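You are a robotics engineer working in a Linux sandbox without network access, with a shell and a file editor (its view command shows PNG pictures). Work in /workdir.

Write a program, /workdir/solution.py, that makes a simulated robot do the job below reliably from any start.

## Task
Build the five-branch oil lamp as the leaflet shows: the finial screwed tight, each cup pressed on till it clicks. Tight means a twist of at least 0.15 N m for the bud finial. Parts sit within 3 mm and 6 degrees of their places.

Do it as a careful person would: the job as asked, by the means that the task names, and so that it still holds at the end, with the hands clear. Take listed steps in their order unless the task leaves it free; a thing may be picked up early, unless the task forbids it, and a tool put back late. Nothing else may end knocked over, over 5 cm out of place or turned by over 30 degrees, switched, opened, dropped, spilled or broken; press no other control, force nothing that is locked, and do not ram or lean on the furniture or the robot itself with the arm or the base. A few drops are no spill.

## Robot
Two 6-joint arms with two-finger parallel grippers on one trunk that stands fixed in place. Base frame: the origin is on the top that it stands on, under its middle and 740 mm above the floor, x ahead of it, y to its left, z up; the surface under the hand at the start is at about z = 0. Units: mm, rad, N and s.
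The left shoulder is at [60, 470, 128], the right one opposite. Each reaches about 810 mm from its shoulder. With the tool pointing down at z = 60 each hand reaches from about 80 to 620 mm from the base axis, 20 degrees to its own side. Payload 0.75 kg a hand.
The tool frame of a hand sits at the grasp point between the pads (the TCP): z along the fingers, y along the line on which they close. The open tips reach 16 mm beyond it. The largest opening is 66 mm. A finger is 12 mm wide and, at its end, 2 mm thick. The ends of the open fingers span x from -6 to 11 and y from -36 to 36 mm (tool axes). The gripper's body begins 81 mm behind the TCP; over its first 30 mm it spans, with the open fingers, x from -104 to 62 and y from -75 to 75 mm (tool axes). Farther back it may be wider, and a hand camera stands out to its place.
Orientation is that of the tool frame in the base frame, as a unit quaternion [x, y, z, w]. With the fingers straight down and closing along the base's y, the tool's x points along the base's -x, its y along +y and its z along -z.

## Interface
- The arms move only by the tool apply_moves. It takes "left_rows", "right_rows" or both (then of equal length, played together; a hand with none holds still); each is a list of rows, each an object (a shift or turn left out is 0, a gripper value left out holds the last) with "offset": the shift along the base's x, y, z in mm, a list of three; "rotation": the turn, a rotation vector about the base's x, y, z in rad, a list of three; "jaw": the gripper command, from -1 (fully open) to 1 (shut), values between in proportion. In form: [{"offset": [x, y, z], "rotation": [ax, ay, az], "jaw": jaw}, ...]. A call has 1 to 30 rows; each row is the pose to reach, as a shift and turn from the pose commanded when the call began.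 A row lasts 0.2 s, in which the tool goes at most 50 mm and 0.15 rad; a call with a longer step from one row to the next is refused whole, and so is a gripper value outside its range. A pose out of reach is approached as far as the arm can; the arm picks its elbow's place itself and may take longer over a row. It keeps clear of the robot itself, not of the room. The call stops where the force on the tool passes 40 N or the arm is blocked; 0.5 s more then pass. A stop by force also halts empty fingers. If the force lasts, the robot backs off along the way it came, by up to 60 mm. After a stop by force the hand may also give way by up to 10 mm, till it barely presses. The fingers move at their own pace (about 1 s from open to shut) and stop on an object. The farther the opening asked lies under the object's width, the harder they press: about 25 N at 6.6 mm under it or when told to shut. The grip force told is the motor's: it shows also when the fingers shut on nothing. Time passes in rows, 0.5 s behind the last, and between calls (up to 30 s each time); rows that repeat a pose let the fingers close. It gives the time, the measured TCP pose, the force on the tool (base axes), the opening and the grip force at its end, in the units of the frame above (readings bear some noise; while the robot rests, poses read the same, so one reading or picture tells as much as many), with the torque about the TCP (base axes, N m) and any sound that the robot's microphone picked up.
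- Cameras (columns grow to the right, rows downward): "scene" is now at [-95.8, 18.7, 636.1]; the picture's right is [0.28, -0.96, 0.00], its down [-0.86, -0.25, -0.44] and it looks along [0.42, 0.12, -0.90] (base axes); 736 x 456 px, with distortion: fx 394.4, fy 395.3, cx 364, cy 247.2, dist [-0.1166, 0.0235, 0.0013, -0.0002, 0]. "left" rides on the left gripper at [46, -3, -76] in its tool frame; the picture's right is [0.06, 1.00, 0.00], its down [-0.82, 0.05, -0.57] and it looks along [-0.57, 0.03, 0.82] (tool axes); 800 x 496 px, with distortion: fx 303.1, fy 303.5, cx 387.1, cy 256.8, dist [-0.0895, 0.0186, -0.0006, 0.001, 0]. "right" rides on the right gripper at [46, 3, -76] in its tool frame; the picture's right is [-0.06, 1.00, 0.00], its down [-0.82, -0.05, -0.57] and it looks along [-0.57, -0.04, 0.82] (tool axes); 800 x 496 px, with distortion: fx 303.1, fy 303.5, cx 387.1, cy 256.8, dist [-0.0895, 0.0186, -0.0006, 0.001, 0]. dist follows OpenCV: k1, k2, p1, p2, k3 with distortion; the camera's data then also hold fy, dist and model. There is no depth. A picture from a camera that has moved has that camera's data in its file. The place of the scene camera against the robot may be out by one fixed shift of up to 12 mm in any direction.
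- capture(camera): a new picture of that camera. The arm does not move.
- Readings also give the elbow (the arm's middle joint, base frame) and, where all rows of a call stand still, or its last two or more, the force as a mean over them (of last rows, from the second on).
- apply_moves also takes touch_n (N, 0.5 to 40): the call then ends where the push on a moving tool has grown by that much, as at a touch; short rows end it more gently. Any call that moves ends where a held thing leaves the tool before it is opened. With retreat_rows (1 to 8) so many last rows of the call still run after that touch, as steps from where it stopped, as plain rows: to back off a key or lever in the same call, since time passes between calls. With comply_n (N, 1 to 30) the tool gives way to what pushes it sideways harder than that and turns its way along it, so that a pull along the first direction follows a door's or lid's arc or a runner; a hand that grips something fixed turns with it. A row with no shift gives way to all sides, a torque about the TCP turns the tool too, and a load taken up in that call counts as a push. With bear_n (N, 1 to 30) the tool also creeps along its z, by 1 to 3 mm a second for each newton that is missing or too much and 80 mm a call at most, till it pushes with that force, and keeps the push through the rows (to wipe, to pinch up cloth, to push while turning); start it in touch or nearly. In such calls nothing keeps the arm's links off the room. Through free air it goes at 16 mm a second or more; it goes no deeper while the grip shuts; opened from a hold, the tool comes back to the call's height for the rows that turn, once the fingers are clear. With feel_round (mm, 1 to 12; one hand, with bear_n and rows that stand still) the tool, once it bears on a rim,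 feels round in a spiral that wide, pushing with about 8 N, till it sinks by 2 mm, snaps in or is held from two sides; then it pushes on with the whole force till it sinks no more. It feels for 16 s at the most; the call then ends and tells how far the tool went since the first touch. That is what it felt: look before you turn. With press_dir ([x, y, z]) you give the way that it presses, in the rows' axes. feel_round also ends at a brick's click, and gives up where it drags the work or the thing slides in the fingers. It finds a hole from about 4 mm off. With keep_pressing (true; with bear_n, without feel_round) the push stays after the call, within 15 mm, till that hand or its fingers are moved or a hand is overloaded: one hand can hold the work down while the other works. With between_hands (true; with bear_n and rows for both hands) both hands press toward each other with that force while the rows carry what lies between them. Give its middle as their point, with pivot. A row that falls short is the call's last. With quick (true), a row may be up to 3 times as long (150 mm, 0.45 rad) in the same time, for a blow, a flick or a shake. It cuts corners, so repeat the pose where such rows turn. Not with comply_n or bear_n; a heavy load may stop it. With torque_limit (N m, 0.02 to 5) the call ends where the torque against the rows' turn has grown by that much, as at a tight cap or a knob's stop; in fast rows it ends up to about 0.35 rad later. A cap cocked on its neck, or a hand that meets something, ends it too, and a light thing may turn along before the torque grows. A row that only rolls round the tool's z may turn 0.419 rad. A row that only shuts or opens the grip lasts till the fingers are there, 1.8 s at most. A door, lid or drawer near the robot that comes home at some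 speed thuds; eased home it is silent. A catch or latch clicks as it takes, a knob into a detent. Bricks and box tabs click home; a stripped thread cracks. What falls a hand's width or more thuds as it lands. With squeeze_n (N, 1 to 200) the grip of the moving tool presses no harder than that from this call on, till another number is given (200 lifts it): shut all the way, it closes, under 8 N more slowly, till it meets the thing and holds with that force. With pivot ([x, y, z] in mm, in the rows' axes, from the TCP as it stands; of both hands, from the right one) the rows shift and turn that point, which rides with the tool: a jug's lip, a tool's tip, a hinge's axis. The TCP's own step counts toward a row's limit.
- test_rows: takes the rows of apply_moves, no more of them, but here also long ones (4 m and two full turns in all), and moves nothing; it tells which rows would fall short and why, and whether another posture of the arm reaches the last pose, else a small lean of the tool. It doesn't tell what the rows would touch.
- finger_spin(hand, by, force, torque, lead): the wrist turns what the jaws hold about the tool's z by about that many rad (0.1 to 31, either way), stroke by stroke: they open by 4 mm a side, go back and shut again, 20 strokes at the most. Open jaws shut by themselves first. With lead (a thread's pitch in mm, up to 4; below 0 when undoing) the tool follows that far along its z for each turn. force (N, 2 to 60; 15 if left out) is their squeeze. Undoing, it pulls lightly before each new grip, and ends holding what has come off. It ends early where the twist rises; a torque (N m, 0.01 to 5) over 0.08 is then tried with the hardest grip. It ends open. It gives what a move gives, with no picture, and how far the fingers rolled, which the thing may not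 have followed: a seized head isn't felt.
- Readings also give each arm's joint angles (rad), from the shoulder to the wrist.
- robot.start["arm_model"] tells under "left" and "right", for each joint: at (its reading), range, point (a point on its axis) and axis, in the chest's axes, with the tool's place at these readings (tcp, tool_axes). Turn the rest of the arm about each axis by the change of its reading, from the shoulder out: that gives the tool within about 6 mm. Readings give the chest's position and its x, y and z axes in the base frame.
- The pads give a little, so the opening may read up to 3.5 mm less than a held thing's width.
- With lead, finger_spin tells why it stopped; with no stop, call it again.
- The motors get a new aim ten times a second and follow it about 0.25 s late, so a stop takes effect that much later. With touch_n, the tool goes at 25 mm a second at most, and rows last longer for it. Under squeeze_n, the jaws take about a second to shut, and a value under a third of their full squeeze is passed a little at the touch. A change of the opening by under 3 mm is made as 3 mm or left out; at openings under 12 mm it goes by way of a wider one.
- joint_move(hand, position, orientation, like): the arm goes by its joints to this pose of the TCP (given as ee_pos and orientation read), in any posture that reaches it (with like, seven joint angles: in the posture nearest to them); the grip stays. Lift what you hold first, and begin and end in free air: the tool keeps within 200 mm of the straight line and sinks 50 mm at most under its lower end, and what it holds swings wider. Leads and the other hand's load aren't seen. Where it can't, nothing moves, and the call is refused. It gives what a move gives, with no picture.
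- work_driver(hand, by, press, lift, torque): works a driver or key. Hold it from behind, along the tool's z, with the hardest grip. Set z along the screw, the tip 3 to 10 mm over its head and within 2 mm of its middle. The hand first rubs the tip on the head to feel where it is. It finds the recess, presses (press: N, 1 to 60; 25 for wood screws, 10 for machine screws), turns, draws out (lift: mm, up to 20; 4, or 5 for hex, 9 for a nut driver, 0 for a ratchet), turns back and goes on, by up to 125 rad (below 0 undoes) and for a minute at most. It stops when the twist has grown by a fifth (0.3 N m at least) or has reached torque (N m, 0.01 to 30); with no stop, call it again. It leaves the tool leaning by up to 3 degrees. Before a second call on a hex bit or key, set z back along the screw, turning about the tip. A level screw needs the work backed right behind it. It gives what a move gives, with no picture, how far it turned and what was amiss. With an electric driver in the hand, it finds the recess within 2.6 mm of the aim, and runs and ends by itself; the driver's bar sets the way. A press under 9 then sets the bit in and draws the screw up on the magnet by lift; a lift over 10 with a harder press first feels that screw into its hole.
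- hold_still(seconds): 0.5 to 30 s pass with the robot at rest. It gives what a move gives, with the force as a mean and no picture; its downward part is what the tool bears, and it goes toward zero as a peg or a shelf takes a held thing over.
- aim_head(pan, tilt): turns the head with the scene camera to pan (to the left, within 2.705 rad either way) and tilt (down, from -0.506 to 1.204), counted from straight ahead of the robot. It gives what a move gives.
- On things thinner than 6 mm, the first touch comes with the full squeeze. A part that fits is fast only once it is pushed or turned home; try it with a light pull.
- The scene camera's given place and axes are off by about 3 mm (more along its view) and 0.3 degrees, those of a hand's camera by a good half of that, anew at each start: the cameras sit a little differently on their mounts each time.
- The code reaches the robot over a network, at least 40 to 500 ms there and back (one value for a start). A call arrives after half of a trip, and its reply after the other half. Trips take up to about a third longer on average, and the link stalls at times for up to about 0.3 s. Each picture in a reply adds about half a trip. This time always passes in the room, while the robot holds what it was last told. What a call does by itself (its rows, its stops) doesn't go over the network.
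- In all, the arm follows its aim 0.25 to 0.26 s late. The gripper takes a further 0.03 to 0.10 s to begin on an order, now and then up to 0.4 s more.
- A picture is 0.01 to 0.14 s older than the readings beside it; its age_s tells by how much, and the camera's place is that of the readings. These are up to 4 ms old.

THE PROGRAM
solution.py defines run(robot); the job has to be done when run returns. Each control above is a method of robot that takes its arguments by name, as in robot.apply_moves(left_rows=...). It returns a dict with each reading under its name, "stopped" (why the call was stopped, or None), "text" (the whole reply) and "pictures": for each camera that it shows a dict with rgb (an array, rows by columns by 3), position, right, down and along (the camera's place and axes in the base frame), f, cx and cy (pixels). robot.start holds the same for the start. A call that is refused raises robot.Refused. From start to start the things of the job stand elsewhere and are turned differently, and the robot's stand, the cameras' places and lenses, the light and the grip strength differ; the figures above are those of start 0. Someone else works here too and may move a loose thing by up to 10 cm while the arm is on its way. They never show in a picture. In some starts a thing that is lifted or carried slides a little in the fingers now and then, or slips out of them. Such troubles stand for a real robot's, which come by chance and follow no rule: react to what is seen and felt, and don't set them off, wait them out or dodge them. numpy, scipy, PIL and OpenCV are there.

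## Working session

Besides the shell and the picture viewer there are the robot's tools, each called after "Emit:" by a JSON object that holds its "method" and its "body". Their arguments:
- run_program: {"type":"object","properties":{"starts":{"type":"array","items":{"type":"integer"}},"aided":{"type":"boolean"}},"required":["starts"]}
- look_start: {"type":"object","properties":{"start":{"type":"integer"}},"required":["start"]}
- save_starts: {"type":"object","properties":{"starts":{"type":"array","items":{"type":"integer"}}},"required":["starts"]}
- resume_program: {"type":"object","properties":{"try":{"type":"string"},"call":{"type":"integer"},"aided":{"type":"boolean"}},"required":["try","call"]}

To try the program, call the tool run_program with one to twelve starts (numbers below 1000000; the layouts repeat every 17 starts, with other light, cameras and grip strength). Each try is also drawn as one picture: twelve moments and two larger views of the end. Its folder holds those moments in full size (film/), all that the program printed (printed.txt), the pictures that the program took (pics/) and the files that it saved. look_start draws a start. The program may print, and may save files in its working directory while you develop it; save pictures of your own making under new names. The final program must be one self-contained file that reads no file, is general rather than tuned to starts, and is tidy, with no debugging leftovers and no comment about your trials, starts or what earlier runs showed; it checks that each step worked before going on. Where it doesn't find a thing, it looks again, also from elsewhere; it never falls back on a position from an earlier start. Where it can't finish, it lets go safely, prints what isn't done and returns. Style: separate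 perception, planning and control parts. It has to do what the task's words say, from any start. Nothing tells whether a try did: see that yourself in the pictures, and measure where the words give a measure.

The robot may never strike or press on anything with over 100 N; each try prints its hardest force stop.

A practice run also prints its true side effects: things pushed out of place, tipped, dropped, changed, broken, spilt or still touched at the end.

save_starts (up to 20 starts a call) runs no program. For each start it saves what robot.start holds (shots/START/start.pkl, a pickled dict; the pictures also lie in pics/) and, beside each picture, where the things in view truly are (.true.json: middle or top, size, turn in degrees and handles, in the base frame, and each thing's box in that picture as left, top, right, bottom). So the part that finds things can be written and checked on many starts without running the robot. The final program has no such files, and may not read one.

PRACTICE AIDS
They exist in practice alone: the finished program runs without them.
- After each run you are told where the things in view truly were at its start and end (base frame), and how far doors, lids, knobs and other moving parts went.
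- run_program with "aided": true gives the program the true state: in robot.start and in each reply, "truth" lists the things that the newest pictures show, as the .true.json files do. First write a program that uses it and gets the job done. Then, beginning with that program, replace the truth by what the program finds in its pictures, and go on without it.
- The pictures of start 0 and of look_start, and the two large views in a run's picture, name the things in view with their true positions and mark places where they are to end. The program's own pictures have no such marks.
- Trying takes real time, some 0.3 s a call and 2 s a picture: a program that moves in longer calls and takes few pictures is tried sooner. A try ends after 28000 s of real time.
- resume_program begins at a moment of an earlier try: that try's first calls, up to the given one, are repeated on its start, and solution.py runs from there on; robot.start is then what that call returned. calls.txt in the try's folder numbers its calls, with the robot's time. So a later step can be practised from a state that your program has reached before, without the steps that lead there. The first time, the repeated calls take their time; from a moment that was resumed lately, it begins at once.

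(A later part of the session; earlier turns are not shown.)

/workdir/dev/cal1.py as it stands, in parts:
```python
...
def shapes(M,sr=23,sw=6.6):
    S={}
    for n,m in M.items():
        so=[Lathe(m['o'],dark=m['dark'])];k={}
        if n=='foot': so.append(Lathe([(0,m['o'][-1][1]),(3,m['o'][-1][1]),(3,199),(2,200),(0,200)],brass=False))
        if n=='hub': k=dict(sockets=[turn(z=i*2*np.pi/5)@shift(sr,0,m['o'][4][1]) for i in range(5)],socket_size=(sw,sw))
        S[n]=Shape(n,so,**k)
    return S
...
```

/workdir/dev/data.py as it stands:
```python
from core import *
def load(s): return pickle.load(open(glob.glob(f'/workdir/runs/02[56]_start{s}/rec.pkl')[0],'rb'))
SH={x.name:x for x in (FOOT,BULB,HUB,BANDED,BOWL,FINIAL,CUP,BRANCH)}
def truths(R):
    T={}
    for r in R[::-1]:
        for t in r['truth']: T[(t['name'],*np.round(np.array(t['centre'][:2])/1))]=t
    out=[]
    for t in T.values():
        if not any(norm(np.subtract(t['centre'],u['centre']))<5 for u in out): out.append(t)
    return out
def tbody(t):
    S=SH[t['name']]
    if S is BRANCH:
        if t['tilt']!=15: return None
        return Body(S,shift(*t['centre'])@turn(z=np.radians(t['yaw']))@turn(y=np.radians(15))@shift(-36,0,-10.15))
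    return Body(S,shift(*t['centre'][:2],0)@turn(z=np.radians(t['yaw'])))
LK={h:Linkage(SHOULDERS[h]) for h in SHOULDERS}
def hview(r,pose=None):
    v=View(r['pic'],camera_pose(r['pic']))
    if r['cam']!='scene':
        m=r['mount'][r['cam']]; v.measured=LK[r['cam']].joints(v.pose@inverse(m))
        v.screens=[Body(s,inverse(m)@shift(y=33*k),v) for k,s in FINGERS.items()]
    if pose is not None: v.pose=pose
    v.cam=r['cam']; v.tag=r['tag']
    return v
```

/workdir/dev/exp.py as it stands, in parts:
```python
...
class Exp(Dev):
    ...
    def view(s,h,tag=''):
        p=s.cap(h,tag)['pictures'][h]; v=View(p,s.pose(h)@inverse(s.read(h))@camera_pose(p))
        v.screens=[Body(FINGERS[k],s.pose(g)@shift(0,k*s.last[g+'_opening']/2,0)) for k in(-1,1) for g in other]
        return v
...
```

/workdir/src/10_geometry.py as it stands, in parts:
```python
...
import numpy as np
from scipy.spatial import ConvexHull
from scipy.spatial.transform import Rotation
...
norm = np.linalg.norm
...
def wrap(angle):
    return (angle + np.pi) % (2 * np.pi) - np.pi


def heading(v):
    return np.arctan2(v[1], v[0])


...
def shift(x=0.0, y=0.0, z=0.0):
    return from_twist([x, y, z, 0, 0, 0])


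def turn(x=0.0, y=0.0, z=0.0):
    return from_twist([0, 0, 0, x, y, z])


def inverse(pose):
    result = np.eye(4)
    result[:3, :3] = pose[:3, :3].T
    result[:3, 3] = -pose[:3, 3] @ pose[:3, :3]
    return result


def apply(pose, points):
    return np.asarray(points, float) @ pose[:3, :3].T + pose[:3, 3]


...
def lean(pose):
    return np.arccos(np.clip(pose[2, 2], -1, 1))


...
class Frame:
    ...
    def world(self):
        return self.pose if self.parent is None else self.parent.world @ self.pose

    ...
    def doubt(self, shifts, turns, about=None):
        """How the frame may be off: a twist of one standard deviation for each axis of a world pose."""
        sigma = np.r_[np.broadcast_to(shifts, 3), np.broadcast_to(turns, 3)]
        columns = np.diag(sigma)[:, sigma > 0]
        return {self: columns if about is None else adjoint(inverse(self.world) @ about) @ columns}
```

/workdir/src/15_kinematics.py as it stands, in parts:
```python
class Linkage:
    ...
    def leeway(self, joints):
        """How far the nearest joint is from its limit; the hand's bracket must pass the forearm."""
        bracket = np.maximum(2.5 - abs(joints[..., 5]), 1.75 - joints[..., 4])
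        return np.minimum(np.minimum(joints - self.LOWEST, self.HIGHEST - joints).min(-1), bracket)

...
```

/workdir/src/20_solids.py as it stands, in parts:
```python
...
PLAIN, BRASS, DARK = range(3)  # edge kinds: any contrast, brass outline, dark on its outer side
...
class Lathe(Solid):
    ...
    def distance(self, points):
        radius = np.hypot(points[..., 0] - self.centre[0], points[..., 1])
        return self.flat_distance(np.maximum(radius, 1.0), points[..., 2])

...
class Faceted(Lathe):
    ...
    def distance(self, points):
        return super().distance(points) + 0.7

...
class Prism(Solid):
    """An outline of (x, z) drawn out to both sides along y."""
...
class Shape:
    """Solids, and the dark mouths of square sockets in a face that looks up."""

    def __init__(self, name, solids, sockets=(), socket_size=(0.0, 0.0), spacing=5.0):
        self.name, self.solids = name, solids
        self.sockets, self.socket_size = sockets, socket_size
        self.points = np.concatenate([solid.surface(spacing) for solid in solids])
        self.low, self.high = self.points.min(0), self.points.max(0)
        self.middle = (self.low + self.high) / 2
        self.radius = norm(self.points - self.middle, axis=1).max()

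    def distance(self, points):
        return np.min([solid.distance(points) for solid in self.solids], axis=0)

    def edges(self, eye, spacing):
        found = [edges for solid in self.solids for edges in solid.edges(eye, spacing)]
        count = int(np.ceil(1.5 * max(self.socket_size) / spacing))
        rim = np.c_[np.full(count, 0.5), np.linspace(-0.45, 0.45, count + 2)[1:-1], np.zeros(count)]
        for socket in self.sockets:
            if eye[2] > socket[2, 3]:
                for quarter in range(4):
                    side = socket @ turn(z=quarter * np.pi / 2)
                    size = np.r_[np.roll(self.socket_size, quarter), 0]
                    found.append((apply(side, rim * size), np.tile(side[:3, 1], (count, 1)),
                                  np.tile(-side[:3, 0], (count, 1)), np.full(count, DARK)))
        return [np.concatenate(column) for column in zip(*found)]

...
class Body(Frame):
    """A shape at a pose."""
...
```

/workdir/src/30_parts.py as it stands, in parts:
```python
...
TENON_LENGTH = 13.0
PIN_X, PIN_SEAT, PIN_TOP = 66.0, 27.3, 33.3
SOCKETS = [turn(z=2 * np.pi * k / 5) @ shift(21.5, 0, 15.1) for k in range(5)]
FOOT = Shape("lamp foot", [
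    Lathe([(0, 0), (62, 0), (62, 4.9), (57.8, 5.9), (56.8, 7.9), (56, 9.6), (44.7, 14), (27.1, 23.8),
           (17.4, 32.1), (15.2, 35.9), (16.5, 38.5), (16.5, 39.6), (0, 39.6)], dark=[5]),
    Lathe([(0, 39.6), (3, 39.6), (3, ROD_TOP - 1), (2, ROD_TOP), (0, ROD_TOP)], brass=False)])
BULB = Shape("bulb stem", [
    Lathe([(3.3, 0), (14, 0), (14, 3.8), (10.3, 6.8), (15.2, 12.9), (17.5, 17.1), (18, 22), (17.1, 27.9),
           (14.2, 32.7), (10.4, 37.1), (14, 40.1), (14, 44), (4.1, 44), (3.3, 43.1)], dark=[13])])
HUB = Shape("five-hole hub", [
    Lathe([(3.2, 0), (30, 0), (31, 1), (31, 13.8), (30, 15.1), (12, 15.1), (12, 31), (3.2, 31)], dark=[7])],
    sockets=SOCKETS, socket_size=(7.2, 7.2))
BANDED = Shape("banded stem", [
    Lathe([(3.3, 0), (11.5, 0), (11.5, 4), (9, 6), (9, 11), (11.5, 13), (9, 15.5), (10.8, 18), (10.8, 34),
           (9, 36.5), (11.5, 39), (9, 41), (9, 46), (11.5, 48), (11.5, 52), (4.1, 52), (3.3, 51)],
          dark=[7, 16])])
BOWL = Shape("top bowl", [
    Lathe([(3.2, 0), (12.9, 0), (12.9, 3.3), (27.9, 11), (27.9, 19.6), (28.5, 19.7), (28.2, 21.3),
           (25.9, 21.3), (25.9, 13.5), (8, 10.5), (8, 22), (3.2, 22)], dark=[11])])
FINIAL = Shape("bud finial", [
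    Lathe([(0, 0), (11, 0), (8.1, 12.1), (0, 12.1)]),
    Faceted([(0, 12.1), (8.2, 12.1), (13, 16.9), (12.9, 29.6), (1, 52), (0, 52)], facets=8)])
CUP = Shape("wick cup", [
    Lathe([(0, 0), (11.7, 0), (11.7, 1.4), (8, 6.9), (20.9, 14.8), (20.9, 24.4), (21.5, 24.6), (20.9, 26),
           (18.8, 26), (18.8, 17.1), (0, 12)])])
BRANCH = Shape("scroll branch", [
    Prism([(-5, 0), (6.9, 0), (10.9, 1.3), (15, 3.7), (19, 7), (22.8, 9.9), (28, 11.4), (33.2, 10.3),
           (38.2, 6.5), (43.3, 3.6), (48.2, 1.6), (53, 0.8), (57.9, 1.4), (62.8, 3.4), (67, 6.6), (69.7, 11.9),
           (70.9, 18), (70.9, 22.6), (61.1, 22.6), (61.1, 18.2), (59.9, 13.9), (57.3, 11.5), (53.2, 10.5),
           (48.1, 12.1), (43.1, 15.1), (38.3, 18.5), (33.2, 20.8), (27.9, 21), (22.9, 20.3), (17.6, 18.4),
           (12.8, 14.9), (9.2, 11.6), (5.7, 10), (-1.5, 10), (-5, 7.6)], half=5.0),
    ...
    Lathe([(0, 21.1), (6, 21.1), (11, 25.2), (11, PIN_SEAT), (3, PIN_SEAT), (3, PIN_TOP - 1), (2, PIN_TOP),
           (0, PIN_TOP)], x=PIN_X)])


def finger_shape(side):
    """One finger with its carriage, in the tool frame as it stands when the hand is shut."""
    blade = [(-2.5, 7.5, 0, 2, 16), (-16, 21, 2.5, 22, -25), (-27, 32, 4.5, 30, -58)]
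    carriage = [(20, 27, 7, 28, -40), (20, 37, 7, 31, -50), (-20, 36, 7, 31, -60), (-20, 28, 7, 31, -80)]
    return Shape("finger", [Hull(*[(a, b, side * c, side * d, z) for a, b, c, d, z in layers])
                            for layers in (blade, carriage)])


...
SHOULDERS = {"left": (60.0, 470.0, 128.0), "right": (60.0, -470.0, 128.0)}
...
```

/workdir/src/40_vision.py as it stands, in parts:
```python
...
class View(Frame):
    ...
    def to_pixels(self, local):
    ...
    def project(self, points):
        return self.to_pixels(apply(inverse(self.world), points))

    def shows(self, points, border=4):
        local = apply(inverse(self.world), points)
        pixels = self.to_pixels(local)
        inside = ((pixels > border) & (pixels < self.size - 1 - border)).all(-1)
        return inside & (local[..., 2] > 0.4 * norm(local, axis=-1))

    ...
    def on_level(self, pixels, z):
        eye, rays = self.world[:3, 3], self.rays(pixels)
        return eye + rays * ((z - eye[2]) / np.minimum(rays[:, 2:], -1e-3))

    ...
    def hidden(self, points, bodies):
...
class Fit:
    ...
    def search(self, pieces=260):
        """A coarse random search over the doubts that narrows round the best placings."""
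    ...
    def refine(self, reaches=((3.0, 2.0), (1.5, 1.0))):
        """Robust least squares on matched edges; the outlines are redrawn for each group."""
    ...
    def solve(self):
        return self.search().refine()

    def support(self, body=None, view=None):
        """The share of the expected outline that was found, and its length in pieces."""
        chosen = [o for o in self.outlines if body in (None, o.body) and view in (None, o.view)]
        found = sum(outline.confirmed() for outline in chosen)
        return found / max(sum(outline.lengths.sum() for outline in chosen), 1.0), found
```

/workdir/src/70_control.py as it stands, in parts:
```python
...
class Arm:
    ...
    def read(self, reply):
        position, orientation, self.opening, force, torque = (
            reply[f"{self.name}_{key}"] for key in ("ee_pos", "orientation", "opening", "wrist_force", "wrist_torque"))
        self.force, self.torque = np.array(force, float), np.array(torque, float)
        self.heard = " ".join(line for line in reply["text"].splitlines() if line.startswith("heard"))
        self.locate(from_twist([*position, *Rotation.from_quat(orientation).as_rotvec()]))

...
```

```bash
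cd /workdir && python - <<'E'
s=open('/workdir/src/20_solids.py').read()
s=s.replace('''    """Solids, and the dark mouths of square sockets in a face that looks up."""

    def __init__(self, name, solids, sockets=(), socket_size=(0.0, 0.0), spacing=5.0):
        self.name, self.solids = name, solids
        self.sockets, self.socket_size = sockets, socket_size
''','''    """Solids, and the dark mouths of square sockets in a face that looks up.

    Period is the turn about z after which it looks the same (0: any turn). Rests are the
    turns about x and y in which it can lie on a level top, the usual one first.
    """

    SOCKET_MOUTH = 7.2

    def __init__(self, name, solids, period=0.0, rests=((0, 0),), sockets=(), spacing=5.0):
        self.name, self.solids, self.period, self.sockets = name, solids, period, sockets
        self.rests = [turn(y=y) @ turn(x=x) for x, y in rests]
''')
a=s.index("        count = int(np.ceil(1.5 * max(self.socket_size)"); b=s.index("        return [np.concatenate(column)")
s=s[:a]+'''        count = int(np.ceil(1.5 * self.SOCKET_MOUTH / spacing))
        rim = np.c_[np.full(count, 0.5), np.linspace(-0.45, 0.45, count + 2)[1:-1], np.zeros(count)]
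        for socket in self.sockets:
            if eye[2] > socket[2, 3]:
                for quarter in range(4):
                    side = socket @ turn(z=quarter * np.pi / 2)
                    found.append((apply(side, rim * self.SOCKET_MOUTH), np.tile(side[:3, 1], (count, 1)),
                                  np.tile(-side[:3, 0], (count, 1)), np.full(count, DARK)))
'''+s[b:]
open('/workdir/src/20_solids.py','w').write(s)
s=open('/workdir/src/30_parts.py').read()
s=s.replace("dark=[13])])","dark=[13])],\n    rests=[(0, 0), (0, 1.57)])")
s=s.replace("sockets=SOCKETS, socket_size=(7.2, 7.2))","period=2 * np.pi / 5, rests=[(0, 0), (0, 2.42), (0, np.pi)], sockets=SOCKETS)")
s=s.replace("dark=[7, 16])])","dark=[7, 16])],\n    rests=[(0, 0), (0, 1.57)])")
s=s.replace("dark=[11])])","dark=[11])],\n    rests=[(0, 0), (0, np.pi)])")
s=s.replace("facets=8)])","facets=8)],\n    period=np.pi / 4, rests=[(0, 0), (0, 1.57)])")
s=s.replace("(18.8, 17.1), (0, 12)])])","(18.8, 17.1), (0, 12)])],\n    rests=[(0, 0), (0, 1.01), (0, np.pi)])")
s=s.replace("x=PIN_X)])","x=PIN_X)],\n    period=2 * np.pi, rests=[(0, 0.26), (1.57, -0.12), (-1.57, -0.12), (np.pi, -0.3)])")
s=s.replace('''

def finger_shape''','''
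BOARD_TOP = 20.0
BOARD = Shape("board", [Prism([(-55, 0), (55, 0), (55, BOARD_TOP), (-55, BOARD_TOP)], half=125)], spacing=7)
LEAFLET = Shape("leaflet", [Prism([(0, 0), (190, 0), (151, 260)], half=211, brass=False)], spacing=16)


def finger_shape''')
open('/workdir/src/30_parts.py','w').write(s)
s=open('/workdir/src/10_geometry.py').read()
s=s.replace("from scipy.spatial import","from scipy.optimize import linear_sum_assignment\nfrom scipy.sparse.csgraph import dijkstra\nfrom scipy.spatial import",1)
s=s.replace('''def heading(''','''def ramp(value, low, high):
    return np.clip((value - low) / (high - low), 0, 1)


def angles(count, span=2 * np.pi):
    return np.linspace(0, span, count, endpoint=False)


def heading(''').replace("def angles(","def evenly(")
open('/workdir/src/10_geometry.py','w').write(s)
E
cat > src/50_finding.py <<'E'
# ======================================================================================
# Perception, part 2: finding things whose place is not known
# ======================================================================================


def within_reach(points):
    gaps = [norm(points[..., :2] - shoulder[:2], axis=-1) for shoulder in SHOULDERS.values()]
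    return (np.min(gaps, axis=0) < 760) & (points[..., 0] > -90) & (abs(points[..., 1]) < 830)


def resting(shape, attitude, place, level=0.0):
    """The shape in that attitude, with its middle over the place and its lowest point on the level."""
    x, y = place[:2] - apply(attitude, shape.middle)[:2]
    return Body(shape, shift(x, y, level - apply(attitude, shape.points)[:, 2].min()) @ attitude)


def stands_plainly(body):
    """Whether the body is in its usual rest on the table itself."""
    return body.world[2, :3] @ body.shape.rests[0][2, :3] > 0.997 and body.points[:, 2].min() < 3


def resting_doubt(body, sideways, spin):
    height, tilt = (0.2, 0.004) if stands_plainly(body) else (2.0, 0.1)
    turnable = body.shape.period or 0.1 < lean(body.world) < 3
    return body.doubt([sideways, sideways, height], [tilt, tilt, spin * bool(turnable)], shift(*body.middle))


def spin_to_fit(body, views, scenery=(), bodies=None):
    """Turns a body with sockets or facets about its axis to where they meet the pictures best."""
    poses = [body.pose @ turn(z=angle) for angle in evenly(7, body.shape.period) - body.shape.period * 3 / 7]
    outcomes = []
    for body.pose in poses:
        fit = Fit(views, bodies or [body], [body.doubt([0.5, 0.5, 0], [0, 0, 0.06])], scenery).refine([(3, 2, 1)])
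        outcomes.append((fit.support()[0], body.pose))
    body.pose = max(outcomes, key=lambda outcome: outcome[0])[1]


def silhouette(view, body):
    """The body's soft mask in the picture, and the pixel at the mask's top left corner."""
    local = apply(inverse(view.world), body.points)
    pixels = np.clip(view.to_pixels(local), -40, view.size + 40)
    gap = int(np.clip(7 * view.focal[0] / max(local[:, 2].mean(), 1), 2, 20)) + 1
    corner = np.int32(np.floor(pixels.min(0))) - gap - 1
    columns, rows = np.int32(2 * (pixels - corner) + 1).T
    mask = np.zeros([(cells.max() // 2 + gap + 2) * 2 for cells in (rows, columns)], np.uint8)
    mask[rows, columns] = 1
    mask = cv2.morphologyEx(mask, cv2.MORPH_CLOSE, cv2.getStructuringElement(cv2.MORPH_ELLIPSE, (4 * gap + 1,) * 2))
    return cv2.resize(np.float32(mask), None, fx=0.5, fy=0.5, interpolation=cv2.INTER_AREA), corner


class Scan:
    """Sorts a picture's pixels by colour, against that of the table top, and explains them by shapes."""

    PAD = 160
    SMALLEST_PATCH = 230.0  # square mm
    LEAST_MERIT = 0.85

    def __init__(self, view):
        self.view = view
        red, green, blue = cv2.split(np.log(cv2.GaussianBlur(np.float32(view.rgb), (0, 0), 0.7) + 8))
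        colours = cv2.merge([red - green, green - blue, red])
        grid = np.mgrid[4:view.size[0]:12, 4:view.size[1]:12].reshape(2, -1).T
        columns, rows = grid[within_reach(view.on_level(grid, 0))].T
        samples = colours[rows, columns]
        greener_half = samples[samples[:, 0] <= np.median(samples[:, 0])]
        self.redder, self.yellower, self.lighter = cv2.split(colours - np.median(greener_half, axis=0))
        self.evidence = None

    def largest_patch(self, mask, level):
        """The outline, cast on a level, of the largest patch that reaches into the working area."""
        mask = cv2.morphologyEx(np.uint8(mask), cv2.MORPH_OPEN, np.ones((5, 5)))
        contours = cv2.findContours(mask, cv2.RETR_EXTERNAL, cv2.CHAIN_APPROX_SIMPLE)[0]
        for contour in sorted(contours, key=cv2.contourArea, reverse=True):
            points = self.view.on_level(contour[:, 0], level)
            if cv2.contourArea(contour) > 1500 and (norm(points[:, :2] - [350, 0], axis=1) < 400).any():
                return points[:, :2]
        return None

    def leaflet(self):
        points = self.largest_patch((self.lighter > 0.6) & (self.redder > 0.15) & (self.yellower < 0), 0)
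        if points is None:
            return None
        left, right = (points[(points @ [-1, side]).argmax()] for side in (0.5, -0.5))
        return Body(LEAFLET, shift(*(left + right) / 2) @ turn(z=heading(left - right) - np.pi / 2))

    def board(self):
        points = self.largest_patch((self.redder > 0.33) & (abs(self.yellower - 0.22) < 0.15), BOARD_TOP)
        if points is None:
            return None
        middle, sides, angle = cv2.minAreaRect(np.float32(points))
        board = Body(BOARD, shift(*middle) @ turn(z=np.radians(angle + 90 * (sides[0] > sides[1]))))
        Fit([self.view], [board], [board.doubt([7, 12, 0], [0, 0, 0.03])]).solve()
        return board

    def region(self, body):
        mask = np.zeros(self.view.size[::-1], np.uint8)
        points = body.points[self.view.shows(body.points, border=-60)]
        return cv2.fillConvexPoly(mask, cv2.convexHull(np.int32(self.view.project(points) + 0.5)), 1) \
            if len(points) else mask

    def weigh_pixels(self, scenery):
        """Evidence for unknown brass: 1 for it, -1 against it, 0 where a pixel tells nothing."""
        evidence = ramp(self.redder, 0.12, 0.36) + ramp(self.redder + self.yellower, 0.25, 0.7) - 1
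        for body in scenery + self.view.screens:
            if body.shape is BOARD:
                evidence = np.where(self.region(body), 2 * ramp(self.yellower, 0.28, 0.46) - 1, evidence)
            elif body.shape not in KIT:
                evidence[self.region(body) > 0] = 0
        self.evidence = np.pad(np.float32(evidence), self.PAD)
        for body in scenery:
            if body.shape in KIT and self.view.shows(body.points).any():
                self.explain(body)

    def window(self, corner, shape):
        column, row = np.maximum(corner + self.PAD, 0)
        return self.evidence[row:row + shape[0], column:column + shape[1]]

    def explain(self, body):
        mask, corner = silhouette(self.view, body)
        self.window(corner, mask.shape)[cv2.dilate(mask, np.ones((5, 5))) > 0.5] = 0

    def cover(self, body):
        """The evidence within the body's silhouette, and the silhouette's area."""
        mask, corner = silhouette(self.view, body)
        return (self.window(corner, mask.shape) * mask).sum(), mask.sum()

    def largest_unexplained(self):
        """The place of the largest patch of unknown brass, half its extent in pixels, and its mask."""
        brass = cv2.morphologyEx(np.uint8(self.evidence > 0.3), cv2.MORPH_OPEN, np.ones((3, 3)))
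        _, labels, boxes, centres = cv2.connectedComponentsWithStats(brass)
        places = self.view.on_level(centres - self.PAD, 15)
        depths = apply(inverse(self.view.world), places)[:, 2]
        areas = boxes[:, 4] * (depths / self.view.focal[0]) ** 2 * within_reach(places)
        areas[0] = 0
        best = areas.argmax()
        return (places[best], boxes[best, 2:4] // 2, labels == best) if areas[best] > self.SMALLEST_PATCH else None

    def slide(self, body, leeway):
        """Shifts the body on its level to where its silhouette covers the most evidence."""
        mask, corner = silhouette(self.view, body)
        sums = cv2.matchTemplate(self.window(corner - leeway, mask.shape + 2 * leeway[::-1]), mask, cv2.TM_CCORR)
        _, gain, _, at = cv2.minMaxLoc(sums)
        middle = body.middle
        body.pose = shift(*self.view.on_level(self.view.project(middle) + at - leeway, middle[2])[0] - middle) @ body.pose
        return gain

    def guesses(self, place, leeway, shapes, near_board):
        """For each shape and way to rest the best placing on a patch; the likeliest come first."""
        found = []
        for shape in shapes:
            ways = [(rest, level) for rest in shape.rests for level in (0, BOARD_TOP)[:1 + near_board]]
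            if shape is BRANCH and near_board:
                ways.append((np.eye(4), BOARD_TOP - TENON_LENGTH))
            for rest, level in ways:
                count = 24 if shape is BRANCH else 12 if 0.1 < lean(rest) < 3 else 1
                bodies = [resting(shape, turn(z=yaw) @ rest, place, level) for yaw in evenly(count)]
                gains = np.array([self.slide(body, leeway) for body in bodies])
                peaks = (gains >= np.roll(gains, 1)) & (gains >= np.roll(gains, -1))
                found += [(gains[k], bodies[k]) for k in np.flatnonzero(peaks)]
        found.sort(key=lambda guess: -guess[0] * (1.15 if stands_plainly(guess[1]) else 1))
        gain, first = found[0]
        return [body for other, body in found if other >= 0.7 * gain and norm(body.middle - first.middle) < 30][:7]

    def merit(self, body, area, scenery, witnesses):
        """Fits a guess to the pictures and tells how well it explains them."""
        witnesses = [view for view in witnesses if view is not self.view and view.shows(body.middle)
                     and not view.hidden(body.middle[None], scenery)[0]]
        views = [self.view] + sorted(witnesses, key=lambda view: norm(view.world[:3, 3] - body.middle))[:3]
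        Fit(views, [body], [resting_doubt(body, 2.5, 0.1)], scenery).search().refine([(3, 2)])
        if body.shape is HUB:
            spin_to_fit(body, views, scenery)
        fit = Fit(views, [body], [resting_doubt(body, 1.5, 0.05)], scenery).refine([(1.5, 1)])
        gain, own_area = self.cover(body)
        return gain / max(area, own_area) + fit.support()[0] - 0.12 * (not stands_plainly(body))

    def parts(self, wanted, scenery, witnesses=()):
        """Bodies for as many of the wanted shapes as the picture shows besides the scenery."""
        self.weigh_pixels(scenery)
        spots = []
        while len(spots) < len(wanted) + 4 and (patch := self.largest_unexplained()):
            place, extent, mask = patch
            near_board = any(body.shape is BOARD and body.distance(place) < 35 for body in scenery)
            guesses = self.guesses(place, np.minimum(extent + 8, 80), dict.fromkeys(wanted), near_board)
            area = self.cover(guesses[0])[1]
            spots.append(sorted(((self.merit(body, area, scenery, witnesses), body) for body in guesses),
                                key=lambda guess: -guess[0]))
            merit, body = spots[-1][0]
            if merit > self.LEAST_MERIT:
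                self.explain(body)
            else:
                self.evidence[mask] = 0
        self.spots = spots
        table = [[next((guess for guess in spot if guess[1].shape is shape), (0, None)) for shape in wanted]
                 for spot in spots]
        merits = np.reshape([[guess[0] for guess in row] for row in table], (len(spots), len(wanted)))
        pairs = zip(*linear_sum_assignment(np.maximum(merits, self.LEAST_MERIT), maximize=True))
        return [table[spot][k][1] for spot, k in pairs if merits[spot, k] > self.LEAST_MERIT]
E
python - <<'E'
s=open('/workdir/src/30_parts.py').read()
s=s.replace("BOARD_TOP = 20.0","KIT = [FOOT, BULB, HUB, BANDED, BOWL, FINIAL] + 5 * [BRANCH] + 5 * [CUP]\n\nBOARD_TOP = 20.0")
open('/workdir/src/30_parts.py','w').write(s)
E
cat > dev/t_find.py <<'E'
from data import *
cv2.setNumThreads(1)
for s in map(int,sys.argv[1:]):
    t0=time.process_time(); R=load(s); T=truths(R); v=hview(R[0]); sc=Scan(v); F=[sc.leaflet(),sc.board()]
    P=sc.parts(KIT,F); bad=[]; E=[]
    for t in T:
        b=min(P,key=lambda b:norm(b.middle-t['centre'])); e=norm(b.middle-t['centre'])
        yaw=np.degrees(wrap((heading(b.world[:3,0])-np.radians(t['yaw']))*(5 if b.shape is HUB else 1)))/(5 if b.shape is HUB else 1) if b.shape in(HUB,BRANCH) else 0
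        if b.shape.name!=t['name'] or e>20 or abs(yaw)>10 or abs(np.degrees(lean(b.world))-t['tilt'])>10: bad.append((t['name'],t['centre'],t['tilt'],b.shape.name,round(e),round(yaw),round(np.degrees(lean(b.world)))))
    m=[sp[0][0] for sp in sc.spots]; gap=[sp[0][0]-max([g[0] for g in sp if g[1].shape is not sp[0][1].shape]+[0]) for sp in sc.spots]
    print(s,len(P),'t %.1f'%(time.process_time()-t0),np.sort(m)[:4],'gaps',np.sort(gap)[:3],bad)
E
cat > dev/par.sh <<'E'
#!/bin/bash
export OMP_NUM_THREADS=1 OPENBLAS_NUM_THREADS=1; cd /workdir/dev
python $1 17 18 19 20 21 22 23 24 25 > ../tmp/o1.txt 2>&1 &
python $1 26 27 28 29 30 31 32 33 > ../tmp/o2.txt 2>&1; wait; cat ../tmp/o1.txt ../tmp/o2.txt
E
chmod +x dev/par.sh; dev/par.sh t_find.py
```

```text
17 16 t 2.6 [0.63 1.17 1.39 1.56] gaps [0.04 0.08 0.31] []
18 16 t 2.8 [1.4  1.45 1.45 1.51] gaps [0.33 0.36 0.36] []
19 16 t 3.3 [0.74 1.45 1.5  1.55] gaps [0.02 0.28 0.33] [('scroll branch', [271.0, 427.0, 27.0], 5, 'scroll branch', 17, 16, 15)]
20 16 t 3.3 [0.53 0.81 1.23 1.36] gaps [0.13 0.22 0.3 ] []
21 16 t 3.3 [0.78 1.25 1.49 1.51] gaps [0.11 0.32 0.35] [('scroll branch', [402.0, 240.0, 8.0], 83, 'scroll branch', 7, -17, 15), ('wick cup', [415.0, -459.0, 13.0], 0, 'wick cup', 12, 0, 71)]
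22 16 t 3.2 [0.67 0.88 1.47 1.52] gaps [0.13 0.4  0.41] [('scroll branch', [519.0, 324.0, 14.0], 15, 'scroll branch', 20, 0, 15)]
23 16 t 3.3 [0.86 1.08 1.32 1.49] gaps [0.06 0.16 0.28] [('wick cup', [389.0, -320.0, 13.0], 0, 'wick cup', 15, 0, 80)]
24 16 t 3.4 [0.74 1.03 1.43 1.43] gaps [0.26 0.4  0.43] [('scroll branch', [303.0, 221.0, 27.0], 6, 'scroll branch', 23, 3, 15)]
25 16 t 3.6 [0.73 1.42 1.46 1.49] gaps [0.12 0.36 0.38] []
26 16 t 3.6 [0.67 0.86 1.38 1.44] gaps [0.25 0.26 0.3 ] [('wick cup', [86.0, -307.0, 13.0], 0, 'wick cup', 18, 0, 174)]
27 16 t 3.0 [1.43 1.49 1.52 1.53] gaps [0.02 0.32 0.35] []
28 16 t 3.5 [0.77 1.32 1.44 1.48] gaps [0.14 0.38 0.42] []
29 16 t 2.9 [1.06 1.21 1.38 1.45] gaps [0.05 0.23 0.26] []
30 16 t 3.7 [1.42 1.47 1.49 1.51] gaps [0.09 0.38 0.39] []
31 16 t 3.4 [0.76 1.43 1.46 1.58] gaps [0.01 0.38 0.41] []
32 16 t 3.7 [0.81 1.52 1.54 1.55] gaps [0.12 0.32 0.41] []
33 16 t 3.5 [0.47 1.47 1.5  1.55] gaps [0.16 0.34 0.41] []
```

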